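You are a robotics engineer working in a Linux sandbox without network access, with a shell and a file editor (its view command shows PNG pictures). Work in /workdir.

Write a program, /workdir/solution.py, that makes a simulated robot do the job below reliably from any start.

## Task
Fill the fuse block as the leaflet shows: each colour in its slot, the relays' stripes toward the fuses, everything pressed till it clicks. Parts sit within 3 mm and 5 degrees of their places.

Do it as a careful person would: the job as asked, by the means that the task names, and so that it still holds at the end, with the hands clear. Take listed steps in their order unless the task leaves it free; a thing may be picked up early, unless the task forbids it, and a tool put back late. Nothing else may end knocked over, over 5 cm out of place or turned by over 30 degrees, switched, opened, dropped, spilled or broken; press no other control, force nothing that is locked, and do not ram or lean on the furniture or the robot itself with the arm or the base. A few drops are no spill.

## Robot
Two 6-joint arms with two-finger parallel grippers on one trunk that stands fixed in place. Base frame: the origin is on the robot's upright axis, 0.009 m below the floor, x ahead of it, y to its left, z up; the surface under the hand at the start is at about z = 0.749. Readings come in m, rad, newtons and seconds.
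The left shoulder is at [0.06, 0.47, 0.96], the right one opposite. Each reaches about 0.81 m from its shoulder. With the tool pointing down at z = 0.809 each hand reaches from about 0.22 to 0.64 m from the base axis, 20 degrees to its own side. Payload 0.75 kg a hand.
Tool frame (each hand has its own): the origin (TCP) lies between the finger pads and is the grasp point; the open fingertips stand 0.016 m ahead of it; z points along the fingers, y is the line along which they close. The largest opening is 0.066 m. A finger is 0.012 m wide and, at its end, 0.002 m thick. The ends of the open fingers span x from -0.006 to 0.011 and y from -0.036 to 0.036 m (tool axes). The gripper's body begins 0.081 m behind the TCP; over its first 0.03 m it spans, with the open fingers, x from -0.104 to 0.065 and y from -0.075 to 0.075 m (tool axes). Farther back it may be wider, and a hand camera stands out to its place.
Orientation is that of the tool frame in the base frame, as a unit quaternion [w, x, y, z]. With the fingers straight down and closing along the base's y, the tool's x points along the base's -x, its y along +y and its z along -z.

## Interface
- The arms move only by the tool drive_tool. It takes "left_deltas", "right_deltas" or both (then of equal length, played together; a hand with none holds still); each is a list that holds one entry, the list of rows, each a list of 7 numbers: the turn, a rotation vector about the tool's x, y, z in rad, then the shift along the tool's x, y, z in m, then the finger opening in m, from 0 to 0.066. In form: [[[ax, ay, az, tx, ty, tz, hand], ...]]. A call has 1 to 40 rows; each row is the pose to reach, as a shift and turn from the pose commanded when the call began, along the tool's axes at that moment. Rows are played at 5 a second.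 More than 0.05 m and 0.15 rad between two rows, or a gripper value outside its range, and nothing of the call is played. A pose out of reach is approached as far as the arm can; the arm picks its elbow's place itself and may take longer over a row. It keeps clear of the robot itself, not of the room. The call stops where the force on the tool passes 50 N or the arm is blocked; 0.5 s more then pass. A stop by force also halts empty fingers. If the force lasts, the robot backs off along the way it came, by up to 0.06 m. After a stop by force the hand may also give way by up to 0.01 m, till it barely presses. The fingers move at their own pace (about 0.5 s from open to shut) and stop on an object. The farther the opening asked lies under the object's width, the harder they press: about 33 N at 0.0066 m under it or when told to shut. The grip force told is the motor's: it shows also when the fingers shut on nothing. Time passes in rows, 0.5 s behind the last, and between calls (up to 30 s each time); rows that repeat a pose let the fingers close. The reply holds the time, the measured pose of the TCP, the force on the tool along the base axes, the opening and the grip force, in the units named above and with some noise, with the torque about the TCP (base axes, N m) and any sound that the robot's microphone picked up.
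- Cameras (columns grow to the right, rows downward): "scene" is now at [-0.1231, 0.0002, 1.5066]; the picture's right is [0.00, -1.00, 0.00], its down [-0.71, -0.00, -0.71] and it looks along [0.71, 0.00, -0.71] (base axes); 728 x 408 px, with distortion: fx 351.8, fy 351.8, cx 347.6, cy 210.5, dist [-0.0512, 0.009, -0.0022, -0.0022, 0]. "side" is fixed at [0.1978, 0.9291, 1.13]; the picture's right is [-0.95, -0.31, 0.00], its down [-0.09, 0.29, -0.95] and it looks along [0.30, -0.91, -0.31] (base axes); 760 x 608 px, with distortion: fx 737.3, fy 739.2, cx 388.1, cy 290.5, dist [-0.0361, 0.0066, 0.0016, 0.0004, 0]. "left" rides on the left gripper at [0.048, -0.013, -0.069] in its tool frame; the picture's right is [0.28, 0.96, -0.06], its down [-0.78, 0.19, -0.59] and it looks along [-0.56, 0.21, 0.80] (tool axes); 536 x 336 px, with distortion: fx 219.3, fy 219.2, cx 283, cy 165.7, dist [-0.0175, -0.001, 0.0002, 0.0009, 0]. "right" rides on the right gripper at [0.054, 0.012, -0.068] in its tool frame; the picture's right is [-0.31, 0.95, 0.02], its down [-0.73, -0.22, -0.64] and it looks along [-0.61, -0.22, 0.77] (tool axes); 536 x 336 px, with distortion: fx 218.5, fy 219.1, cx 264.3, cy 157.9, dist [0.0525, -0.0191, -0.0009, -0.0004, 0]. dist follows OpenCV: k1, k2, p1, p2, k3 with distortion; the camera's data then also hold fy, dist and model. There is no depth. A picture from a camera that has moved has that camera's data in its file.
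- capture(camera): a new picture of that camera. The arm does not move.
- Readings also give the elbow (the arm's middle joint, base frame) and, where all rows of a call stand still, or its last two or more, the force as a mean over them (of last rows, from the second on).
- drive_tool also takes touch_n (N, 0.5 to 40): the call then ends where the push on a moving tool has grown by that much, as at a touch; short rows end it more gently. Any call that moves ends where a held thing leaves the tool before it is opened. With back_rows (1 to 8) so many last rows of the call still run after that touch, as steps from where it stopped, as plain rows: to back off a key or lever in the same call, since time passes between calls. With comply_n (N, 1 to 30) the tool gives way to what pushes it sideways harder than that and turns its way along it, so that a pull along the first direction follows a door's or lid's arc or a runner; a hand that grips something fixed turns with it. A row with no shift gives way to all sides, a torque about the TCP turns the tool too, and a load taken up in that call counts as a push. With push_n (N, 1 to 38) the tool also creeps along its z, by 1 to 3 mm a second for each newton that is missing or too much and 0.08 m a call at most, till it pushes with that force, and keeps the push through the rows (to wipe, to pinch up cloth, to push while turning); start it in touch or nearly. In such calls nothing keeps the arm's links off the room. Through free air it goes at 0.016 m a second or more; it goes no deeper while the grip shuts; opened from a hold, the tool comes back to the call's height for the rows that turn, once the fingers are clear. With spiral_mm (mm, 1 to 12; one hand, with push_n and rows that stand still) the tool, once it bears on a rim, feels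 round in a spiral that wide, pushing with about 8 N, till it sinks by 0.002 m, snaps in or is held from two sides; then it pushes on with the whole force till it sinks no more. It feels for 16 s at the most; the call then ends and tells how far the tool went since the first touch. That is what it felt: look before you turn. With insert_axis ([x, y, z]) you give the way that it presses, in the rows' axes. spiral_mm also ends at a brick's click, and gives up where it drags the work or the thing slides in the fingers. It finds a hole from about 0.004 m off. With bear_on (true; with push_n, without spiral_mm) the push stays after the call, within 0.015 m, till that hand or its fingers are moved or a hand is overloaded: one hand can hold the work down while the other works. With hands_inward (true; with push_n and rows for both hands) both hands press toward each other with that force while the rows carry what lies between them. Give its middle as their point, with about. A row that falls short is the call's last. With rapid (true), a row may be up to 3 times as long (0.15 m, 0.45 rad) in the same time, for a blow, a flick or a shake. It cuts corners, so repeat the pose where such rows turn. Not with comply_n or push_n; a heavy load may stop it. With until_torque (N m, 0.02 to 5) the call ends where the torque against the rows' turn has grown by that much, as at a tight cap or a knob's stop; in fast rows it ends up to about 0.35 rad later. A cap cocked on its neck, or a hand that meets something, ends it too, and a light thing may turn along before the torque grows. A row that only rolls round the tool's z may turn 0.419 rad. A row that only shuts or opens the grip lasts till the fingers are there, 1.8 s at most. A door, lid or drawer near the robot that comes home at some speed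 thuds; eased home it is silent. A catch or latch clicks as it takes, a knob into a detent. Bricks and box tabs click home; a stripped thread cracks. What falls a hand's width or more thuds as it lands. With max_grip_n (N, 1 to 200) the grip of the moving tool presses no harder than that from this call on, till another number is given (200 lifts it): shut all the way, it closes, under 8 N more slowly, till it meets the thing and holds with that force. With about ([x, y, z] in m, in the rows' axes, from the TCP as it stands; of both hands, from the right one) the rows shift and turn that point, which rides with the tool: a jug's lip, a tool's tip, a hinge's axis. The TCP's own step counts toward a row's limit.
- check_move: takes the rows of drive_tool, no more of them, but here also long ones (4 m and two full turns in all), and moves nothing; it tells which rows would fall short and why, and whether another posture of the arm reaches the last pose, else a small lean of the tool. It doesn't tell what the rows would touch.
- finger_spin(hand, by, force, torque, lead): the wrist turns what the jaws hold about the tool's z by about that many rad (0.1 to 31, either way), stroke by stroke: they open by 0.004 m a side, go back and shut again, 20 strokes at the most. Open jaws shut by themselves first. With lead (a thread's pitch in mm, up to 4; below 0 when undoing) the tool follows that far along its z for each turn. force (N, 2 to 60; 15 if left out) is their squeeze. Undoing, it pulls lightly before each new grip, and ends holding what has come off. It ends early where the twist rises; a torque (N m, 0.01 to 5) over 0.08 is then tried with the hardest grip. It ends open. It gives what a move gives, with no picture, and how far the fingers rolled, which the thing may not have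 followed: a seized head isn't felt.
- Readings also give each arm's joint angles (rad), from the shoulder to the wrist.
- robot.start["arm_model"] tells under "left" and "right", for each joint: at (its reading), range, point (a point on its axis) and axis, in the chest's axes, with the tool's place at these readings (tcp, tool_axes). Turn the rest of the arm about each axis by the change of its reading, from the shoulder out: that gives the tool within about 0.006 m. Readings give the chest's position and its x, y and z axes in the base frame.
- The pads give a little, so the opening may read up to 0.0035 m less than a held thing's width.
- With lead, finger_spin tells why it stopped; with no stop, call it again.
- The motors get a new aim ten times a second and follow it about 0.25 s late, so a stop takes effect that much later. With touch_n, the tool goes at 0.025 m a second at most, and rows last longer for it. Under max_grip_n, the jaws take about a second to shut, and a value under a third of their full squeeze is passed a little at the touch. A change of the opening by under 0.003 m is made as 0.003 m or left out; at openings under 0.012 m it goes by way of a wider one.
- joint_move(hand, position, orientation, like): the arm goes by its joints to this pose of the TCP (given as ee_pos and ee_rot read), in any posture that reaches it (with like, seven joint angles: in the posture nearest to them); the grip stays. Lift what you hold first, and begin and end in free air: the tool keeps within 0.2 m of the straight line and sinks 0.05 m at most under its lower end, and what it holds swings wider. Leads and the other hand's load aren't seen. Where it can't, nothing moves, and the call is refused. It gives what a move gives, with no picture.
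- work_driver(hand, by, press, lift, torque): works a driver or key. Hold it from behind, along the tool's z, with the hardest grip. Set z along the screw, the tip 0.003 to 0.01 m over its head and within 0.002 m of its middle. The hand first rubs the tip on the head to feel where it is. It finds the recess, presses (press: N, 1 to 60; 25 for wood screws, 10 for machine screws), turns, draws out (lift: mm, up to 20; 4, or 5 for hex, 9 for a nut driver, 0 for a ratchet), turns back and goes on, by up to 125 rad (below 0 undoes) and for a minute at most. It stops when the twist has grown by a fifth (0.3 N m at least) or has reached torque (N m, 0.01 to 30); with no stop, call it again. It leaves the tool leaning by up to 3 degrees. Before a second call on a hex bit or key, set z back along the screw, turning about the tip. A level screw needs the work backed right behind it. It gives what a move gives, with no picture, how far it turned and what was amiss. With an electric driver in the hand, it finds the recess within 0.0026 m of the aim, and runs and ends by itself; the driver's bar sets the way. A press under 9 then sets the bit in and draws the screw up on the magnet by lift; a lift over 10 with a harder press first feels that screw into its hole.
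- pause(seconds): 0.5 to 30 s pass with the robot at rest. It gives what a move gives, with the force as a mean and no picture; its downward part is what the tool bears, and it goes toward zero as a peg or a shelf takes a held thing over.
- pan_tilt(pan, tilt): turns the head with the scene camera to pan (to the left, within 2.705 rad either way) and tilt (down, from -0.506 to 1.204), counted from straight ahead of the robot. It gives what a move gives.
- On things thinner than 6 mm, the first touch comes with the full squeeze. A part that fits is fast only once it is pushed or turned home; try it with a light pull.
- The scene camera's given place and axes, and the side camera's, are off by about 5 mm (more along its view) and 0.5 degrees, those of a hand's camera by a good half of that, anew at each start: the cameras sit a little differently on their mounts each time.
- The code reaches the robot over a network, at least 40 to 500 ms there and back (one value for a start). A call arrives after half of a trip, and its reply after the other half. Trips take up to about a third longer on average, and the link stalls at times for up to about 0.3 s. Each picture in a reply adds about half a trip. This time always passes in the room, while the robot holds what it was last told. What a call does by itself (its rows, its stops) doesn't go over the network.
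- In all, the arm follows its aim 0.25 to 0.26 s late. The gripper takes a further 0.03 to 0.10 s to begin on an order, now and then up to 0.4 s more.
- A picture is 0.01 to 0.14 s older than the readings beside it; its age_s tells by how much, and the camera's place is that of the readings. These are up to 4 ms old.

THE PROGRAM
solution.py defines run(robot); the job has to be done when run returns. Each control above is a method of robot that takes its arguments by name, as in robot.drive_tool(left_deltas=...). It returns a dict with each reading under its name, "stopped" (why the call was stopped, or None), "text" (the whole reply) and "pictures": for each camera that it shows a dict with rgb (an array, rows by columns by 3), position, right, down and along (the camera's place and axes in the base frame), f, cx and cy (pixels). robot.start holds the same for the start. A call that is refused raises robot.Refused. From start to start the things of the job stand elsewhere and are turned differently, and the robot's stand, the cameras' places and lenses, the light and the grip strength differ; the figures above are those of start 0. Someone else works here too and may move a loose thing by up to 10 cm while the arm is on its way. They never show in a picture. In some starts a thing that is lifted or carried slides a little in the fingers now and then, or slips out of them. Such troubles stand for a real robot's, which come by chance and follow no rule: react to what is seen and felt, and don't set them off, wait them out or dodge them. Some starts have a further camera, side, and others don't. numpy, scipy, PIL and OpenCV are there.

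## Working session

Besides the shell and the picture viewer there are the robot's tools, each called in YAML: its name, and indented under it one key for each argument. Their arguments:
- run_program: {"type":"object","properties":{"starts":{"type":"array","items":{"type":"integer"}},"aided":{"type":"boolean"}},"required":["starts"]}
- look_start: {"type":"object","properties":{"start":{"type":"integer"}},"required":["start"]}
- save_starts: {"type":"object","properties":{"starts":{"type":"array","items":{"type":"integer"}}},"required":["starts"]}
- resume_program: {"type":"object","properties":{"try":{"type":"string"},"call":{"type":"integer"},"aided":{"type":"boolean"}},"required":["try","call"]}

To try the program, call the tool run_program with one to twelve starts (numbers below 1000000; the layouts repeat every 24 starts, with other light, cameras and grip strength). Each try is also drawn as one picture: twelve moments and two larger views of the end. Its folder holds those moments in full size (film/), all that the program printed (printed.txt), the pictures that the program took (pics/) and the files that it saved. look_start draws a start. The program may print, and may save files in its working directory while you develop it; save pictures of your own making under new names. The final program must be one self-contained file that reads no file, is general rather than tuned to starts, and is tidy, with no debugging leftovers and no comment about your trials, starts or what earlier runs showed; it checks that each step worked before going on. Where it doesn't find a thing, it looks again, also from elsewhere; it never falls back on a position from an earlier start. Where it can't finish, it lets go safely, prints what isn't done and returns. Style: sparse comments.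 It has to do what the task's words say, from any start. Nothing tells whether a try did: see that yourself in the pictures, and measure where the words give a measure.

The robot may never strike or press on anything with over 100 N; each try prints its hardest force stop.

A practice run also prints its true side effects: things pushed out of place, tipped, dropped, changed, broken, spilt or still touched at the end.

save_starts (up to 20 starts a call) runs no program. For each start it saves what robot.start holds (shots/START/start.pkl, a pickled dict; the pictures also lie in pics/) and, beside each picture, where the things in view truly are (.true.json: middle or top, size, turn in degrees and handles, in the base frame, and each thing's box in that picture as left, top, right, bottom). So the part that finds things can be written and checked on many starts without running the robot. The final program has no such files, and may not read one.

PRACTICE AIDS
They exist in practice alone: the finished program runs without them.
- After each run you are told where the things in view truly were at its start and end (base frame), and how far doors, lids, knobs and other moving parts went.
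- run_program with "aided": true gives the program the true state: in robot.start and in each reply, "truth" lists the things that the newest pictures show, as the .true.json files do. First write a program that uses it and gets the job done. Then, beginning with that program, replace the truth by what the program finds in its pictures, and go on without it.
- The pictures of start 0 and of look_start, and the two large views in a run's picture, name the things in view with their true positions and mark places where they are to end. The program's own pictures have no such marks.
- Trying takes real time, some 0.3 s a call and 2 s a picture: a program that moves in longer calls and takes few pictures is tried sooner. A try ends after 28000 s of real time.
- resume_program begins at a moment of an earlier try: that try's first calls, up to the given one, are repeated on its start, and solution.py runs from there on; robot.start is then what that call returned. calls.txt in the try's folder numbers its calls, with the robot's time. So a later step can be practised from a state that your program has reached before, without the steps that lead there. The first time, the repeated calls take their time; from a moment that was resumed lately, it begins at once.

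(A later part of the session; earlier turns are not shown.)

View /workdir/v/m0.png

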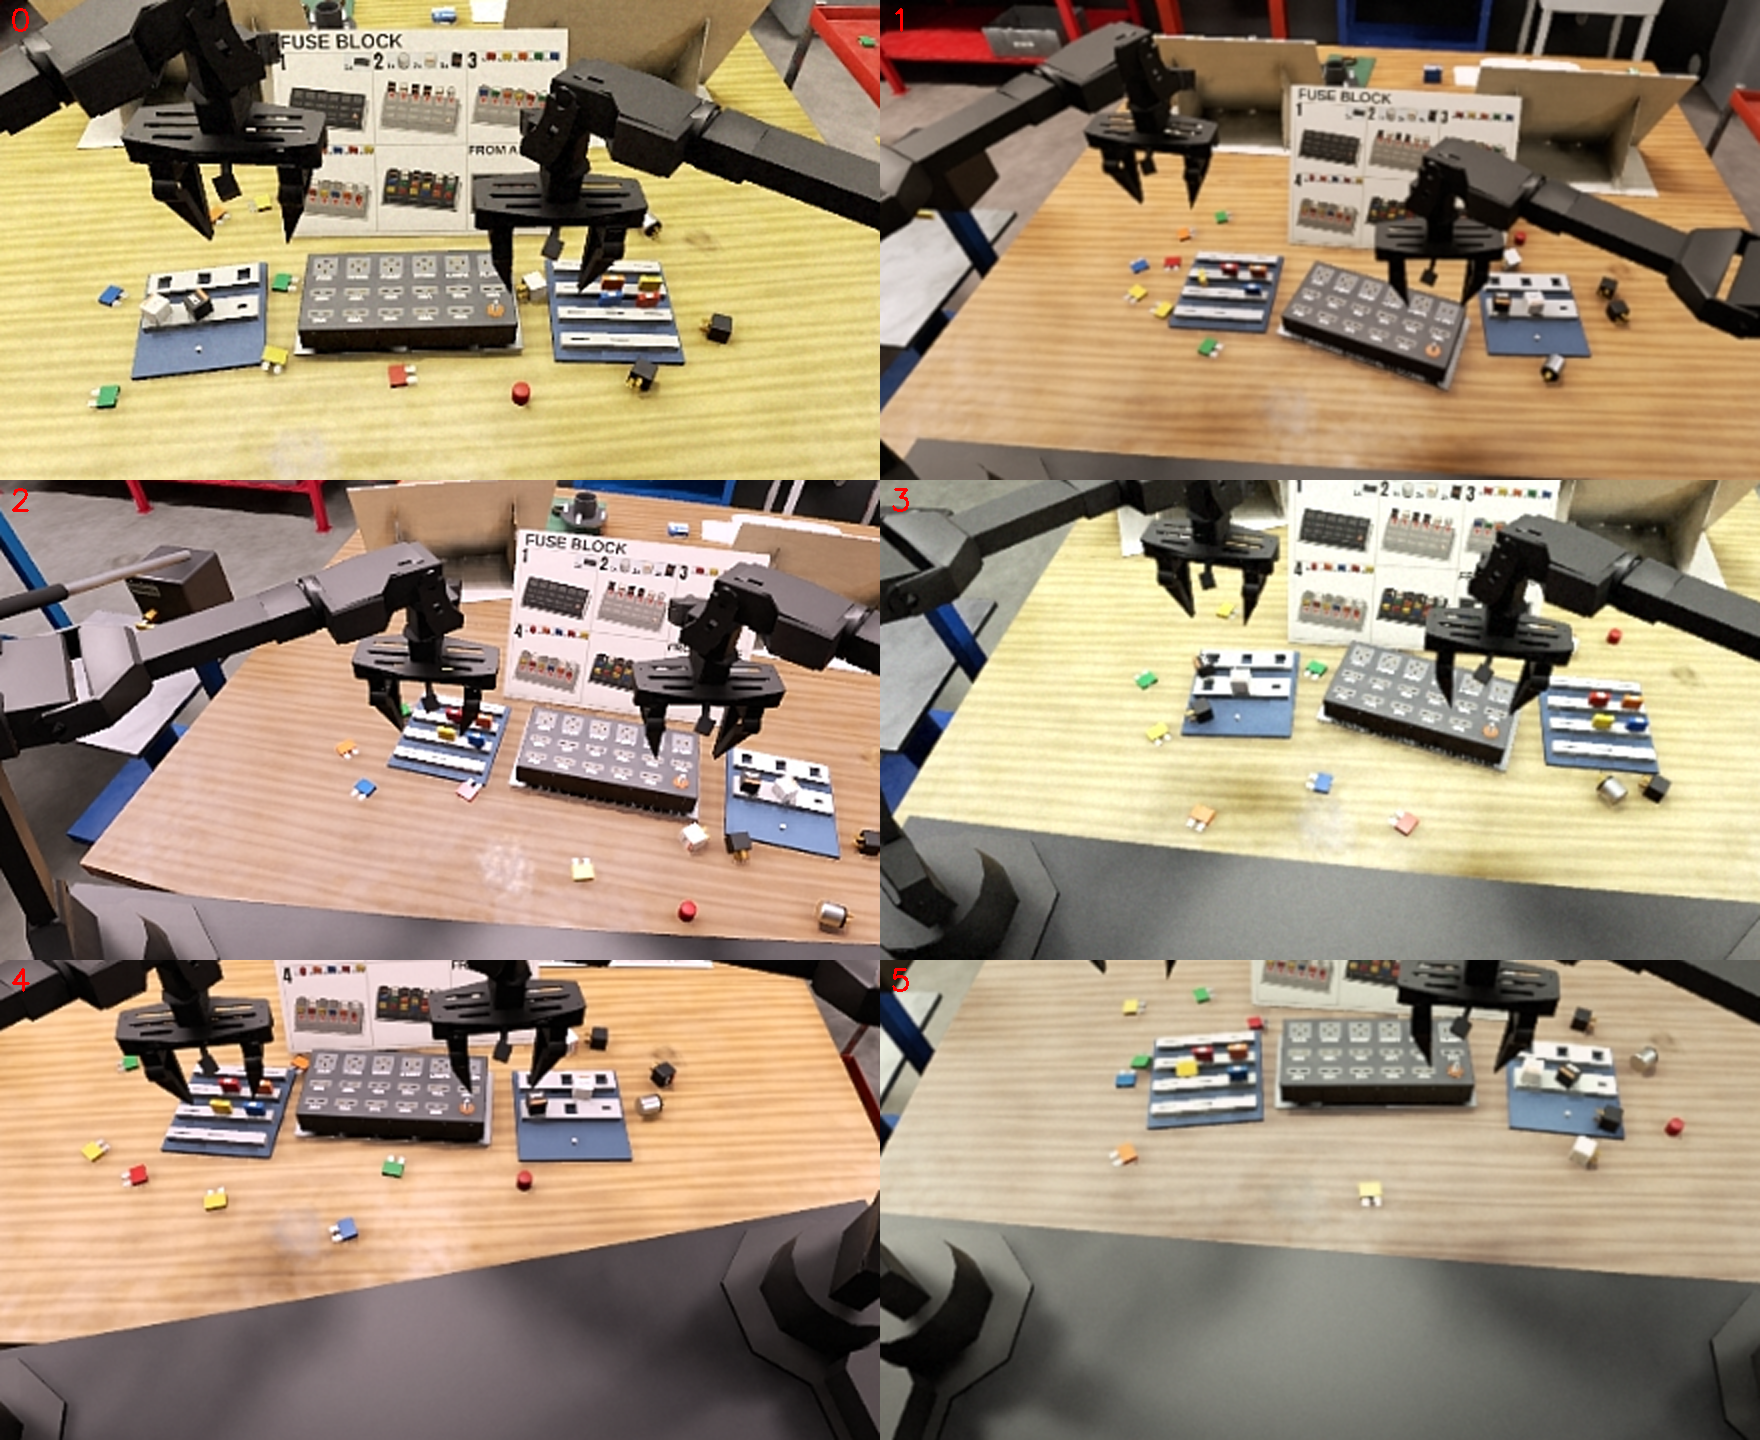

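View /workdir/v/m1.png

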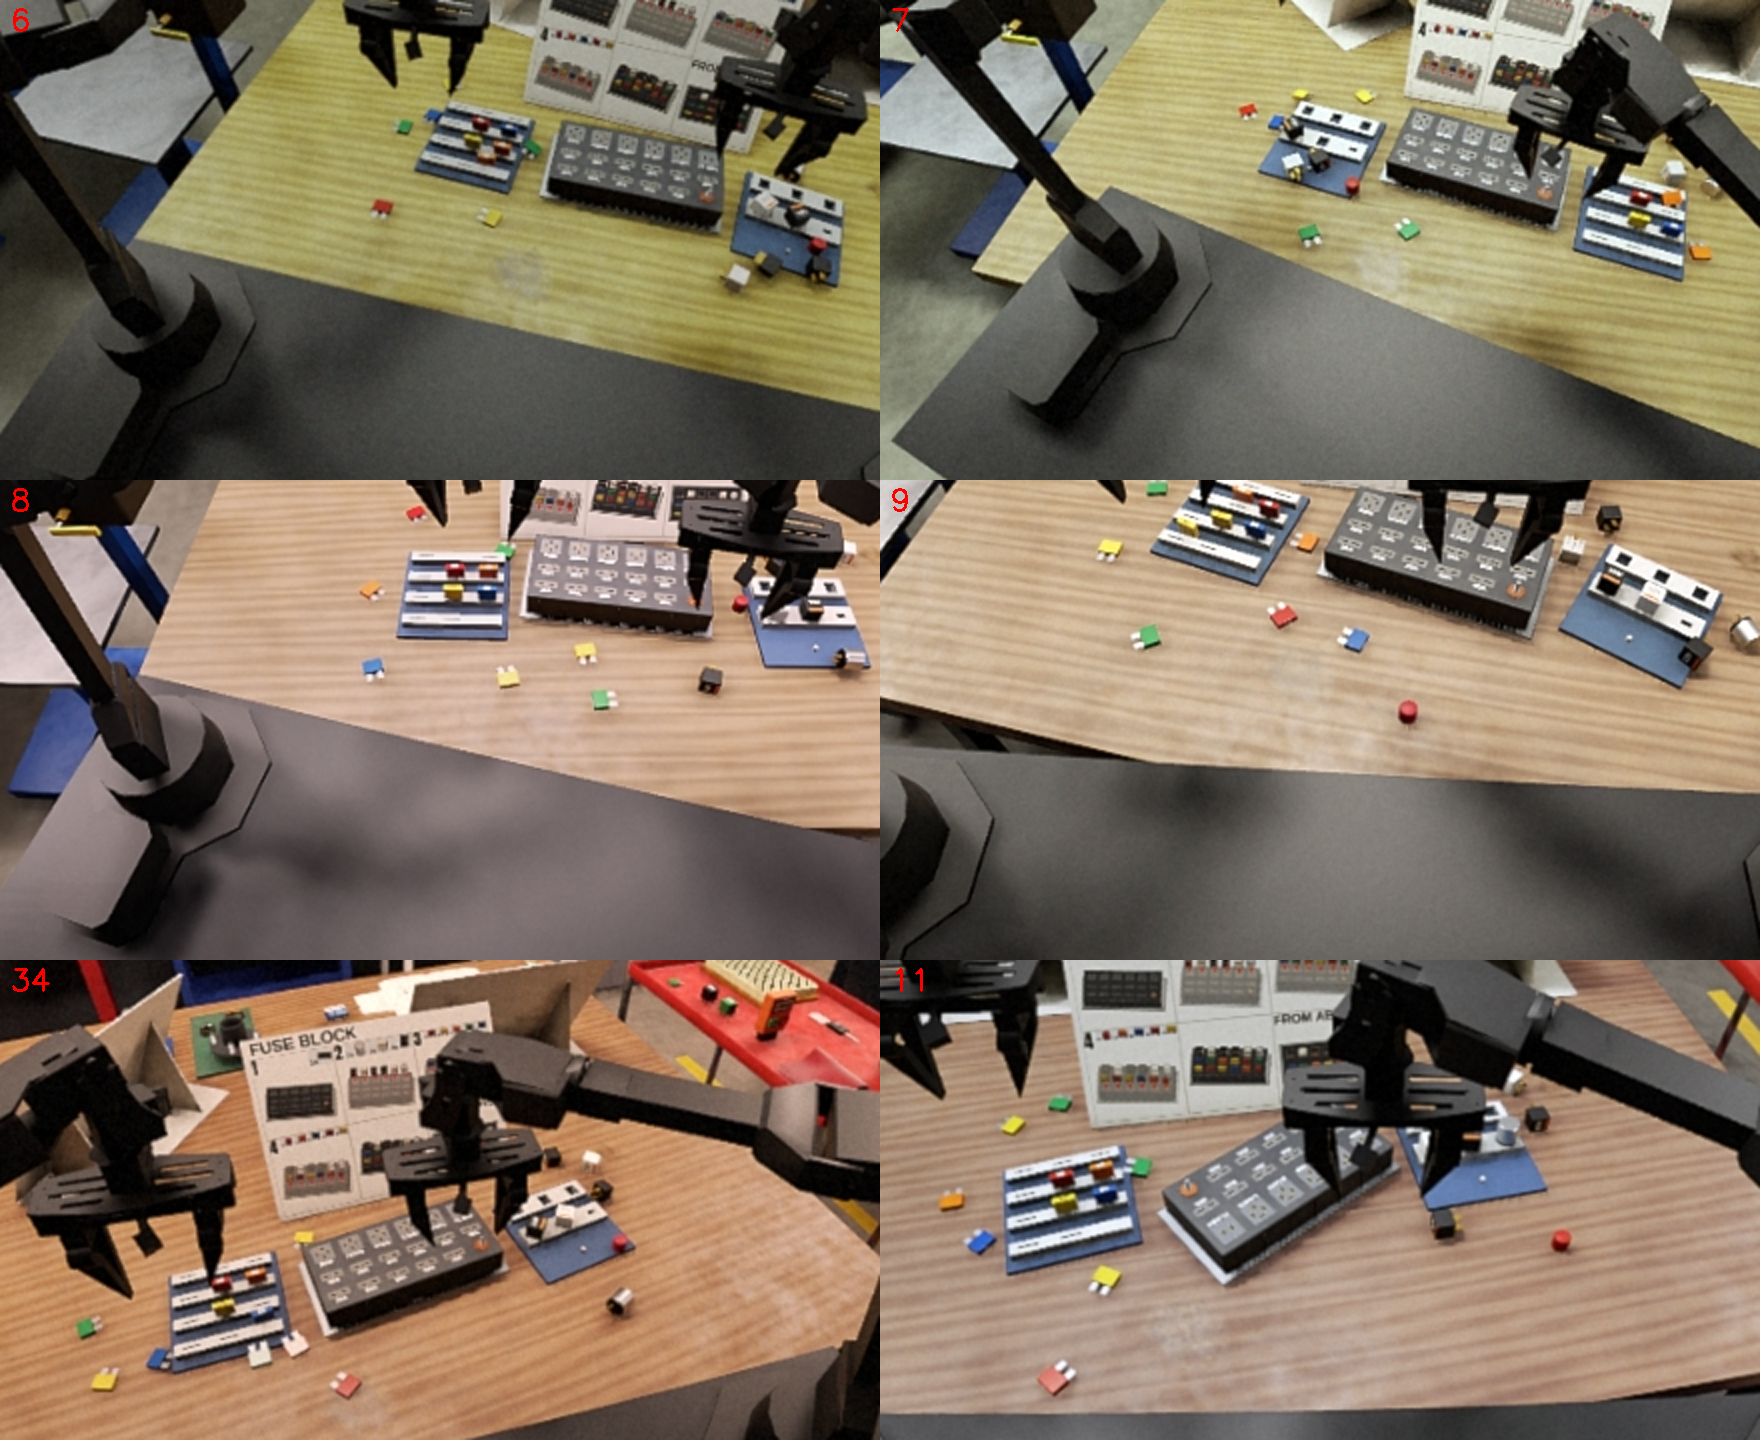

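View /workdir/v/m2.png

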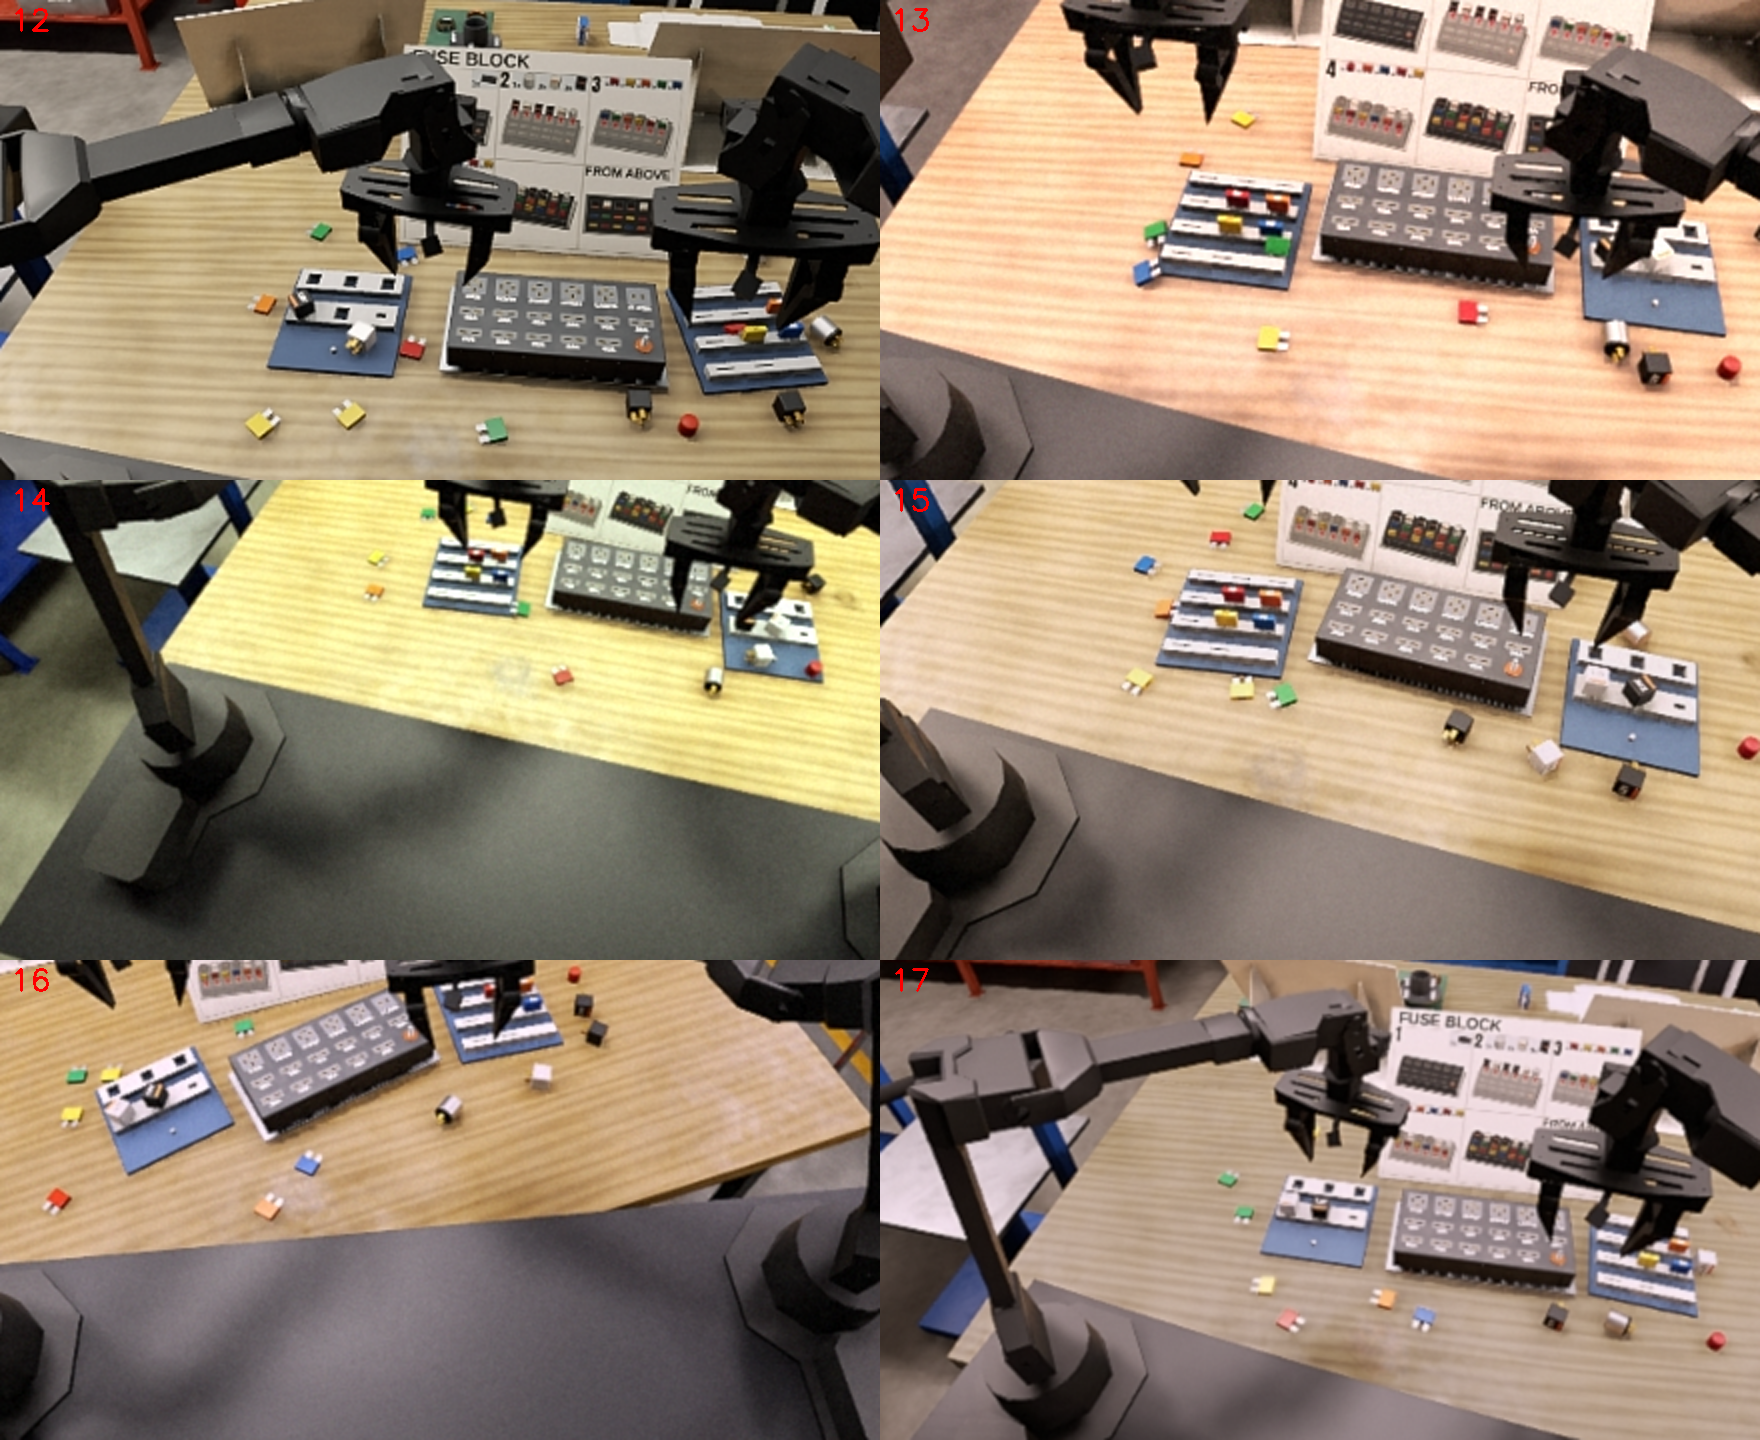

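View /workdir/v/m3.png

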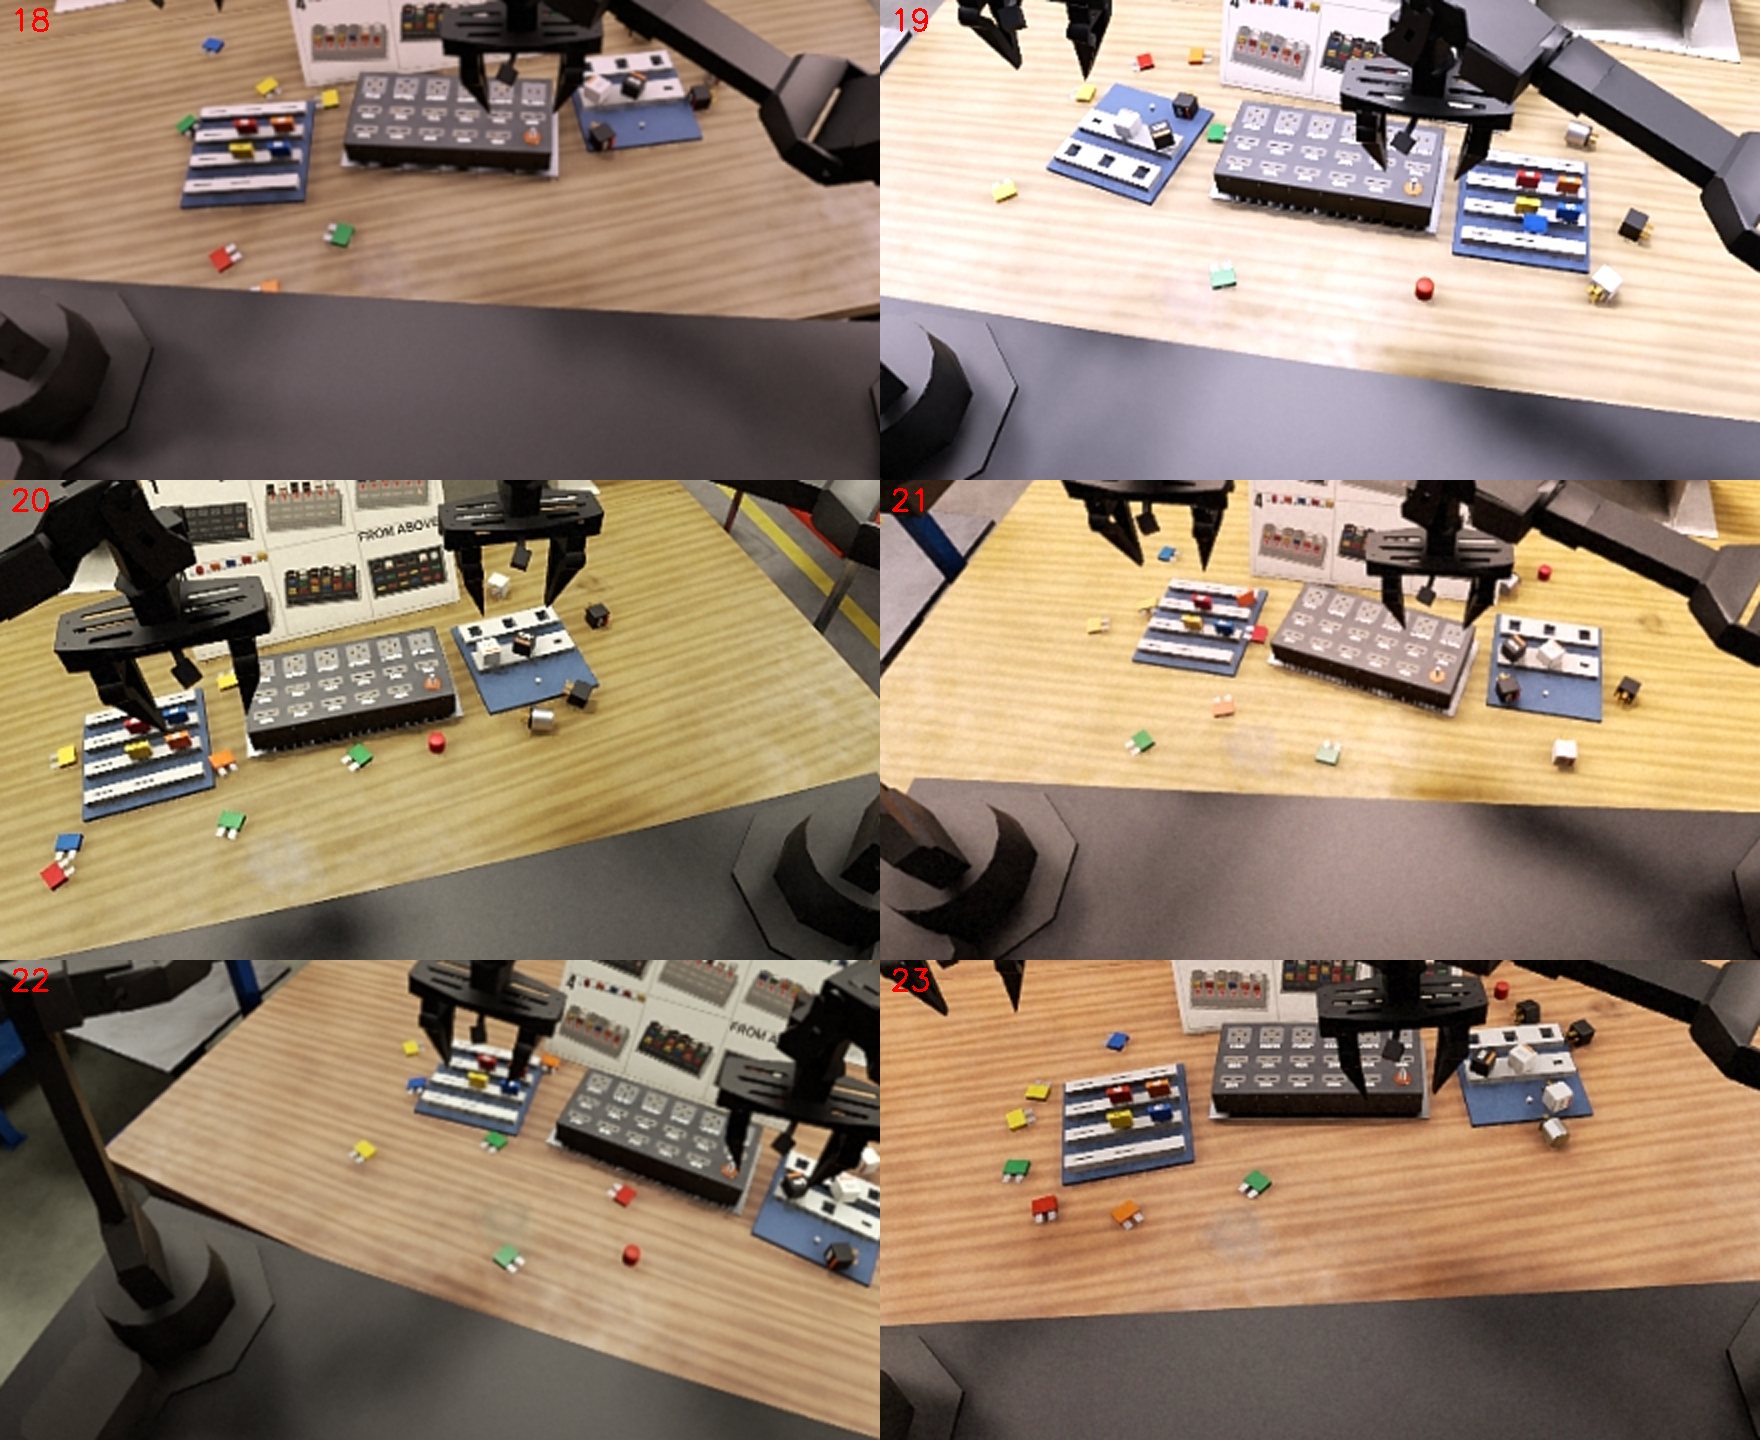

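```bash
cd /workdir; cat > st.py <<'E'
import json,glob,pickle,numpy as np
S=[0,24,1,25,2,3,4,5,6,7,8,9,34,11,12,13,14,15,16,17,18,19,20,21,22,23]
allp=[]
names=set()
for s in S:
    T={}
    for f in glob.glob(f'shots/{s}/pics/*.true.json'):
        for t in json.load(open(f))['things']:
            T[tuple(t['centre'])]=t
    d=pickle.load(open(f'shots/{s}/start.pkl','rb'))
    b=[t for t in T.values() if t['name']=='fuse block'][0]
    names|={(t['name'],tuple(t['size'])) for t in T.values()}
    P=np.array([t['centre'] for t in T.values()])
    r=np.minimum(np.hypot(P[:,0]-.06,P[:,1]-.47),np.hypot(P[:,0]-.06,P[:,1]+.47))
    sc=d['pictures']['scene']
    print(s,len(T),b['centre'],b['yaw'],b['foot_top_z'],'x',P[:,0].min(),P[:,0].max(),'y',P[:,1].min(),P[:,1].max(),'r %.2f %.2f'%(r.min(),r.max()),d['head pan, tilt'],sc['f'],np.round(sc['position'],2), 'side' in d['pictures'], sorted(t['tilt'] for t in T.values() if 3<t['tilt']<87 or t['tilt']>93))
print(sorted(names))
E
python3 st.py
```

```text
0 16 [0.497, 0.038, 0.783] -88.0 [0.749, 0.817] x 0.351 0.709 y -0.374 0.453 r 0.30 0.68 [0.002, 0.785] 351.8 [-0.12  0.    1.51] True []
24 16 [0.497, 0.038, 0.783] -88.0 [0.749, 0.817] x 0.351 0.709 y -0.374 0.453 r 0.30 0.68 [0.066, 0.724] 328.0 [-0.12  0.01  1.51] True []
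1 16 [0.467, 0.027, 0.767] -108.0 [0.733, 0.801] x 0.389 0.73 y -0.395 0.481 r 0.39 0.68 [0.056, 0.754] 283.6 [-0.12  0.    1.51] True []
25 16 [0.467, 0.027, 0.767] -108.0 [0.733, 0.801] x 0.389 0.73 y -0.395 0.481 r 0.39 0.68 [0.164, 0.864] 336.8 [-0.13  0.01  1.5 ] True []
2 16 [0.495, -0.103, 0.782] -99.0 [0.748, 0.816] x 0.247 0.718 y -0.486 0.335 r 0.20 0.69 [0.066, 0.796] 293.0 [-0.12  0.01  1.51] True [71, 99, 101]
3 16 [0.498, -0.033, 0.769] -103.0 [0.735, 0.803] x 0.268 0.685 y -0.375 0.423 r 0.29 0.64 [0.108, 0.913] 311.3 [-0.13  0.01  1.5 ] True []
4 16 [0.521, -0.037, 0.783] -104.0 [0.749, 0.817] x 0.307 0.697 y -0.466 0.426 r 0.38 0.67 [-0.192, 1.0] 309.3 [-0.14 -0.01  1.49] True [99]
5 16 [0.535, 0.014, 0.77] -85.0 [0.736, 0.804] x 0.312 0.682 y -0.411 0.421 r 0.31 0.66 [0.089, 1.035] 323.4 [-0.14  0.01  1.49] True [53]
6 16 [0.538, -0.082, 0.773] -90.0 [0.739, 0.807] x 0.373 0.694 y -0.378 0.34 r 0.35 0.66 [0.255, 0.976] 285.7 [-0.14  0.02  1.49] True [4, 85, 95]
7 16 [0.501, 0.124, 0.778] -86.0 [0.744, 0.812] x 0.27 0.724 y -0.258 0.55 r 0.26 0.72 [0.433, 0.965] 287.2 [-0.14  0.03  1.49] True [57, 98]
8 16 [0.556, 0.015, 0.772] -83.0 [0.738, 0.806] x 0.315 0.75 y -0.355 0.394 r 0.29 0.70 [0.248, 1.014] 310.7 [-0.14  0.02  1.49] True []
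9 16 [0.537, -0.085, 0.779] -108.0 [0.745, 0.813] x 0.394 0.676 y -0.486 0.377 r 0.35 0.63 [0.068, 1.028] 355.7 [-0.14  0.    1.49] True [180]
34 16 [0.513, -0.107, 0.771] -79.0 [0.737, 0.805] x 0.332 0.699 y -0.49 0.368 r 0.31 0.69 [-0.239, 0.759] 319.0 [-0.12 -0.02  1.51] True [99, 100, 100, 108]
11 16 [0.528, 0.051, 0.782] 130.0 [0.748, 0.816] x 0.258 0.729 y -0.316 0.496 r 0.26 0.69 [-0.021, 0.836] 374.3 [-0.13 -0.    1.5 ] True [100]
12 16 [0.489, 0.005, 0.778] -85.0 [0.744, 0.812] x 0.289 0.698 y -0.372 0.423 r 0.26 0.66 [0.175, 0.747] 348.3 [-0.12  0.01  1.51] True [53]
13 16 [0.542, 0.064, 0.776] -85.0 [0.742, 0.81] x 0.332 0.69 y -0.368 0.419 r 0.33 0.67 [0.269, 0.855] 387.3 [-0.13  0.02  1.5 ] True [53, 112]
14 16 [0.578, -0.075, 0.766] -89.0 [0.732, 0.8] x 0.365 0.731 y -0.412 0.411 r 0.41 0.70 [0.251, 1.052] 264.6 [-0.14  0.02  1.49] True [99]
15 16 [0.503, 0.088, 0.778] -91.0 [0.744, 0.812] x 0.333 0.696 y -0.186 0.52 r 0.27 0.64 [0.29, 0.942] 365.1 [-0.13  0.02  1.49] True [100]
16 16 [0.507, 0.086, 0.779] -64.0 [0.745, 0.813] x 0.271 0.617 y -0.327 0.503 r 0.25 0.63 [-0.098, 1.077] 308.2 [-0.14 -0.01  1.48] True []
17 16 [0.501, 0.01, 0.772] -82.0 [0.738, 0.806] x 0.277 0.689 y -0.352 0.476 r 0.30 0.65 [0.298, 0.799] 293.6 [-0.13  0.02  1.51] True []
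18 16 [0.489, 0.093, 0.775] -90.0 [0.741, 0.809] x 0.216 0.709 y -0.299 0.497 r 0.23 0.71 [0.058, 1.0] 337.4 [-0.14  0.    1.49] True [99]
19 16 [0.501, 0.125, 0.765] -93.0 [0.731, 0.799] x 0.321 0.702 y -0.274 0.561 r 0.35 0.65 [0.155, 0.948] 371.0 [-0.13  0.01  1.49] True [53]
20 16 [0.516, -0.013, 0.778] -90.0 [0.744, 0.812] x 0.324 0.683 y -0.41 0.388 r 0.28 0.65 [-0.236, 0.892] 341.4 [-0.13 -0.02  1.5 ] True [85, 100]
21 16 [0.468, 0.054, 0.769] -107.0 [0.735, 0.803] x 0.289 0.675 y -0.323 0.508 r 0.25 0.64 [0.04, 0.997] 310.5 [-0.14  0.    1.49] True [98, 100]
22 16 [0.569, 0.017, 0.779] -97.0 [0.745, 0.813] x 0.301 0.677 y -0.383 0.45 r 0.34 0.68 [0.349, 0.897] 326.8 [-0.13  0.03  1.5 ] True [85]
23 16 [0.564, 0.026, 0.782] -93.0 [0.748, 0.816] x 0.349 0.668 y -0.353 0.436 r 0.32 0.67 [-0.061, 0.981] 355.4 [-0.13 -0.    1.49] True [95]
[('blade fuse', (0.029, 0.009, 0.034)), ('cube relay', (0.028, 0.028, 0.037)), ('flasher can', (0.03, 0.03, 0.043)), ('fuse block', (0.3, 0.15, 0.068))]
```

```bash
cd /workdir; which gcc g++ cc clang git; python3 -V; python3 - <<'E'
import importlib
for m in ['mujoco','torch','numba','sklearn','skimage','matplotlib','PIL']:
    try: importlib.import_module(m); print(m,'ok')
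    except Exception as e: print(m,'no')
E
lscpu | grep -i 'model name'
mkdir -p src; cat > src/base0.py <<'E'
import time, pickle
import numpy as np, cv2
from scipy.spatial.transform import Rotation as Rot

def pose(R, p):
    T = np.eye(4); T[:3,:3] = R; T[:3,3] = p
    return T
def inv(T):
    return pose(T[:3,:3].T, -T[:3,:3].T @ T[:3,3])
def rv(v): return Rot.from_rotvec(v).as_matrix()
def logr(R): return Rot.from_matrix(R).as_rotvec()
def tool_R(heading, tilt):
    """fingers point toward heading, tilted from straight down; camera on the upper side"""
    return rv([0,0,heading]) @ rv([0,-tilt,0]) @ np.diag([1.,-1,-1])
def read_pose(r, h):
    q = r[h+'_ee_rot']
    return pose(Rot.from_quat([q[1],q[2],q[3],q[0]]).as_matrix(), r[h+'_ee_pos'])
LOG=[]
class Rob:
    def __init__(s, robot):
        s.r=robot; s.last=dict(robot.start); s.cmd={h:read_pose(robot.start,h) for h in ('left','right')}
        s.grip={'left':.066,'right':.066}; s.t0=time.time()
    def call(s,name,verbose=False,**kw):
        t=time.time()
        r=getattr(s.r,name)(**kw)
        s.last.update({k:v for k,v in r.items() if k!='pictures'})
        LOG.append((name,kw,dict(s.last),r.get('pictures'),{h:s.cmd[h].copy() for h in s.cmd}))
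        if verbose: print('--',name,'real %.1f'%(time.time()-t),list((r.get('pictures') or {}).keys()),r['text'])
        elif r.get('stopped'): print('STOP',r['stopped'])
        return r
    def T(s,h): return read_pose(s.last,h)
    def move(s,h,T,grip=None,step=.04,ang=.14,hold=0,**kw):
        if grip is not None: s.grip[h]=grip
        D=inv(s.cmd[h])@T; w=logr(D[:3,:3]); d=D[:3,3]
        n=int(max(1,np.ceil(np.linalg.norm(d)/step),np.ceil(np.linalg.norm(w)/ang)))
        rows=[[*map(float,w*min(1,i/n)),*map(float,d*min(1,i/n)),s.grip[h]] for i in range(1,n+1+hold)]
        s.cmd[h]=T.copy()
        return s.call('drive_tool',**{h+'_deltas':[rows]},**kw)
    def jmove(s,h,T,**kw):
        q=Rot.from_matrix(T[:3,:3]).as_quat()
        old=s.cmd[h]; s.cmd[h]=T.copy()
        try: return s.call('joint_move',hand=h,position=list(map(float,T[:3,3])),orientation=[float(q[3]),*map(float,q[:3])],**kw)
        except s.r.Refused as e:
            s.cmd[h]=old; print('REFUSED',e)
    def err(s,h):
        T=s.T(h); C=s.cmd[h]
        return np.round((T[:3,3]-C[:3,3])*1e3,1), np.round(np.degrees(logr(T[:3,:3]@C[:3,:3].T)),2)
    def snap(s,c,**kw): return s.call('capture',camera=c,**kw)['pictures'][c]
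def dump(): pickle.dump(LOG,open('log.pkl','wb'))
E
cat > src/e1.py <<'E'
def run(robot):
    R=Rob(robot); d=np.radians
    try:
        R.jmove('left',pose(tool_R(0,0),[.3,.55,1.0]),verbose=True); print(R.err('left'))
        R.jmove('right',pose(tool_R(0,0),[.3,-.55,1.0]),verbose=True); print(R.err('right'))
        R.call('pan_tilt',pan=0,tilt=.9,verbose=True)
        R.snap('scene',verbose=True)
        R.snap('left',verbose=True)
        R.move('left',pose(tool_R(0,d(35)),[.47,.1,.93]),verbose=True); print(R.err('left'))
        R.snap('left');R.snap('side');R.snap('scene')
        for hd,tl,p in [(0,45,[.5,.1,.87]),(0,45,[.5,.03,.85]),(-30,45,[.5,.0,.87]),(-60,40,[.5,.05,.87]),(-90,40,[.5,.05,.87]),(0,20,[.47,.12,.85]),(0,70,[.55,.1,.9]),(-20,80,[.55,.0,.9]),(0,40,[.48,.33,.85])]:
            t=time.time()
            R.move('left',pose(tool_R(d(hd),d(tl)),p)); print(R.err('left'),R.last['left_contact_force'],R.last['left_joint angles'],R.last['time_s'],time.time()-t)
            R.snap('left')
        R.move('left',R.cmd['left'],grip=0.0,verbose=True)
        R.snap('left');R.snap('side');R.snap('scene')
    finally: dump()
E
cat src/base0.py src/e1.py > solution.py
```

```text
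Python 3.13.15
mujoco ok
torch no
numba no
sklearn no
skimage no
matplotlib no
PIL ok
which: no gcc in (/usr/local/sbin:/usr/local/bin:/usr/sbin:/usr/bin:/sbin:/bin)
which: no g++ in (/usr/local/sbin:/usr/local/bin:/usr/sbin:/usr/bin:/sbin:/bin)
which: no cc in (/usr/local/sbin:/usr/local/bin:/usr/sbin:/usr/bin:/sbin:/bin)
which: no clang in (/usr/local/sbin:/usr/local/bin:/usr/sbin:/usr/bin:/sbin:/bin)
which: no git in (/usr/local/sbin:/usr/local/bin:/usr/sbin:/usr/bin:/sbin:/bin)
bash: lscpu: command not found
```

run_program:
  starts: [0]
  aided: true

```text
start 0: the program ran to its end; ended at 25 s after 31 calls; force stops 0; side effects: none; picture: runs/003_start0/film.png
truly, at the start (base frame, m): fuse block middle [0.497, 0.038, 0.783], turned -88.0 degrees; cube relay middle [0.457, -0.374, 0.763], turned 73.0 degrees; cube relay middle [0.469, 0.372, 0.777], turned 151.0 degrees; cube relay middle [0.478, 0.318, 0.777], turned 45.0 degrees; cube relay middle [0.377, -0.257, 0.763], turned 149.0 degrees; cube relay middle [0.527, -0.131, 0.763], turned -63.0 degrees; flasher can middle [0.652, -0.326, 0.764], turned 25.0 degrees; blade fuse middle [0.515, 0.453, 0.753], turned 159.0 degrees; blade fuse middle [0.351, 0.414, 0.753], turned 6.0 degrees; blade fuse middle [0.681, 0.342, 0.753], turned 148.0 degrees; blade fuse middle [0.406, 0.209, 0.758], turned 85.0 degrees; blade fuse middle [0.387, 0.043, 0.753], turned -170.0 degrees; blade fuse middle [0.543, 0.214, 0.753], turned 173.0 degrees; blade fuse middle [0.517, -0.293, 0.776], turned -92.0 degrees; blade fuse middle [0.49, -0.285, 0.774], turned 99.0 degrees; blade fuse middle [0.709, 0.283, 0.753], turned 21.0 degrees
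truly, at the end (base frame, m): fuse block middle [0.497, 0.038, 0.783], turned -88.0 degrees; cube relay middle [0.457, -0.374, 0.763], turned 73.0 degrees; cube relay middle [0.469, 0.372, 0.777], turned 151.0 degrees; cube relay middle [0.478, 0.318, 0.777], turned 45.0 degrees; cube relay middle [0.377, -0.257, 0.763], turned 149.0 degrees; cube relay middle [0.527, -0.131, 0.763], turned -63.0 degrees; flasher can middle [0.652, -0.326, 0.764], turned 25.0 degrees; blade fuse middle [0.515, 0.453, 0.753], turned 159.0 degrees; blade fuse middle [0.351, 0.414, 0.753], turned 6.0 degrees; blade fuse middle [0.681, 0.342, 0.753], turned 148.0 degrees; blade fuse middle [0.406, 0.209, 0.758], turned 85.0 degrees; blade fuse middle [0.387, 0.043, 0.753], turned -170.0 degrees; blade fuse middle [0.543, 0.214, 0.753], turned 173.0 degrees; blade fuse middle [0.517, -0.293, 0.776], turned -92.0 degrees; blade fuse middle [0.49, -0.285, 0.774], turned 99.0 degrees; blade fuse middle [0.709, 0.283, 0.753], turned 21.0 degrees
.0001, 0.9601]
chest axes: [[1.0, 0.0, 0.0], [0.0, 1.0, 0.0], [0.0, 0.0, 1.0]]
head pan, tilt: [0.002, 0.901]
(array([-145.8,  388.6,   58.1]), array([-0.19, 30.76, -0.18]))
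(array([-178.1,  386. ,   52.3]), array([-0.15, 31.11,  0.06])) [5.1, 0.7, -0.4] [-0.077, -0.353, 0.0, 2.431, 0.03, 0.82, 3.049] 8.5 0.6250205039978027
(array([-179.7,  450.9,   69.2]), array([-0.19, 30.75, -0.45])) [2.9, 1.6, 0.9] [-0.056, -0.356, 0.0, 2.447, 0.026, 0.805, 3.063] 9.4 0.48903894424438477
(array([-177. ,  447.5,   64.7]), array([-0.23, 30.87, -0.33])) [-3.8, -1.3, -1.5] [-0.211, -0.279, 0.0, 2.361, 0.469, 1.023, 2.265] 11.0 0.8456380367279053
(array([-173.7,  445.5,   64.9]), array([-0.63, 30.91, -0.17])) [-4.1, -1.8, -0.3] [-0.447, 0.026, 0.0, 2.108, 0.483, 1.429, 1.639] 12.6 0.8433430194854736
(array([-173.2,  447.8,   64.6]), array([-0.6 , 30.82,  0.48])) [-5.2, -1.8, -0.9] [-0.431, 0.251, 0.0, 1.927, 0.452, 1.712, 1.234] 14.1 0.9044768810272217
(array([-176.9,  448.3,   82.4]), array([-0.95, 30.55, -0.64])) [4.8, 3.2, 0.4] [-0.361, -0.127, 0.0, 2.169, -0.051, 1.278, 2.791] 17.3 1.8433785438537598
(array([-163. ,  447.7,   36.7]), array([-0.17, 30.85, -0.97])) [2.4, 0.0, 1.1] [-0.382, -0.29, 0.0, 2.475, 0.691, 0.401, 2.18] 19.4 1.2978696823120117
(array([-161.1,  454. ,   39.9]), array([ 0.21, 30.47, -0.14])) [0.6, 0.8, 2.6] [-0.267, -0.29, 0.0, 2.595, 1.457, 0.543, 1.433] 20.8 0.744488000869751
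(array([-177. ,  442.4,   71.6]), array([-1.22, 30.24, -1.06])) [-2.9, -5.2, -1.1] [-0.974, 0.143, 0.0, 1.878, 0.182, 1.054, 2.072] 23.4 1.421546220779419
-- drive_tool real 0.8 [] time_s: 24.9
left_ee_pos: [0.302, 0.774, 0.9217]
left_ee_rot: [0.013, 0.997, -0.003, 0.08]
left_contact_force: [-4.2, -6.0, -1.3]
left_mean force: [-3.21, -5.13, -0.7]
left_wrist_torque: [0.08, -0.09, -0.01]
left_gripper_width: 0.0
left_finger_force: 25.5
left_joint angles: [-0.974, 0.148, 0.0, 1.868, 0.171, 1.063, 2.08]
left_elbow: [0.1182, 0.5551, 1.248]
right_ee_pos: [0.3001, -0.5497, 0.9956]
right_ee_rot: [-0.003, 1.0, 0.003, -0.008]
right_contact_force: [5.1, -2.1, 2.3]
right_mean force: [4.96, -1.52, 1.37]
right_wrist_torque: [0.06, 0.06, 0.07]
right_gripper_width: 0.066
right_finger_force: 0.0
right_joint angles: [-0.319, -0.314, 0.0, 2.115, 0.0, 1.356, 2.815]
right_elbow: [0.0262, -0.459, 1.264]
left joints allow a turn about the tool's z of: [5.061, -0.873]
chest position: [-0.0, 0.0001, 0.9601]
chest axes: [[1.0, 0.0, 0.0], [0.0, 1.0, 0.0], [0.0, 0.0, 1.0]]
head pan, tilt: [0.002, 0.901]
```

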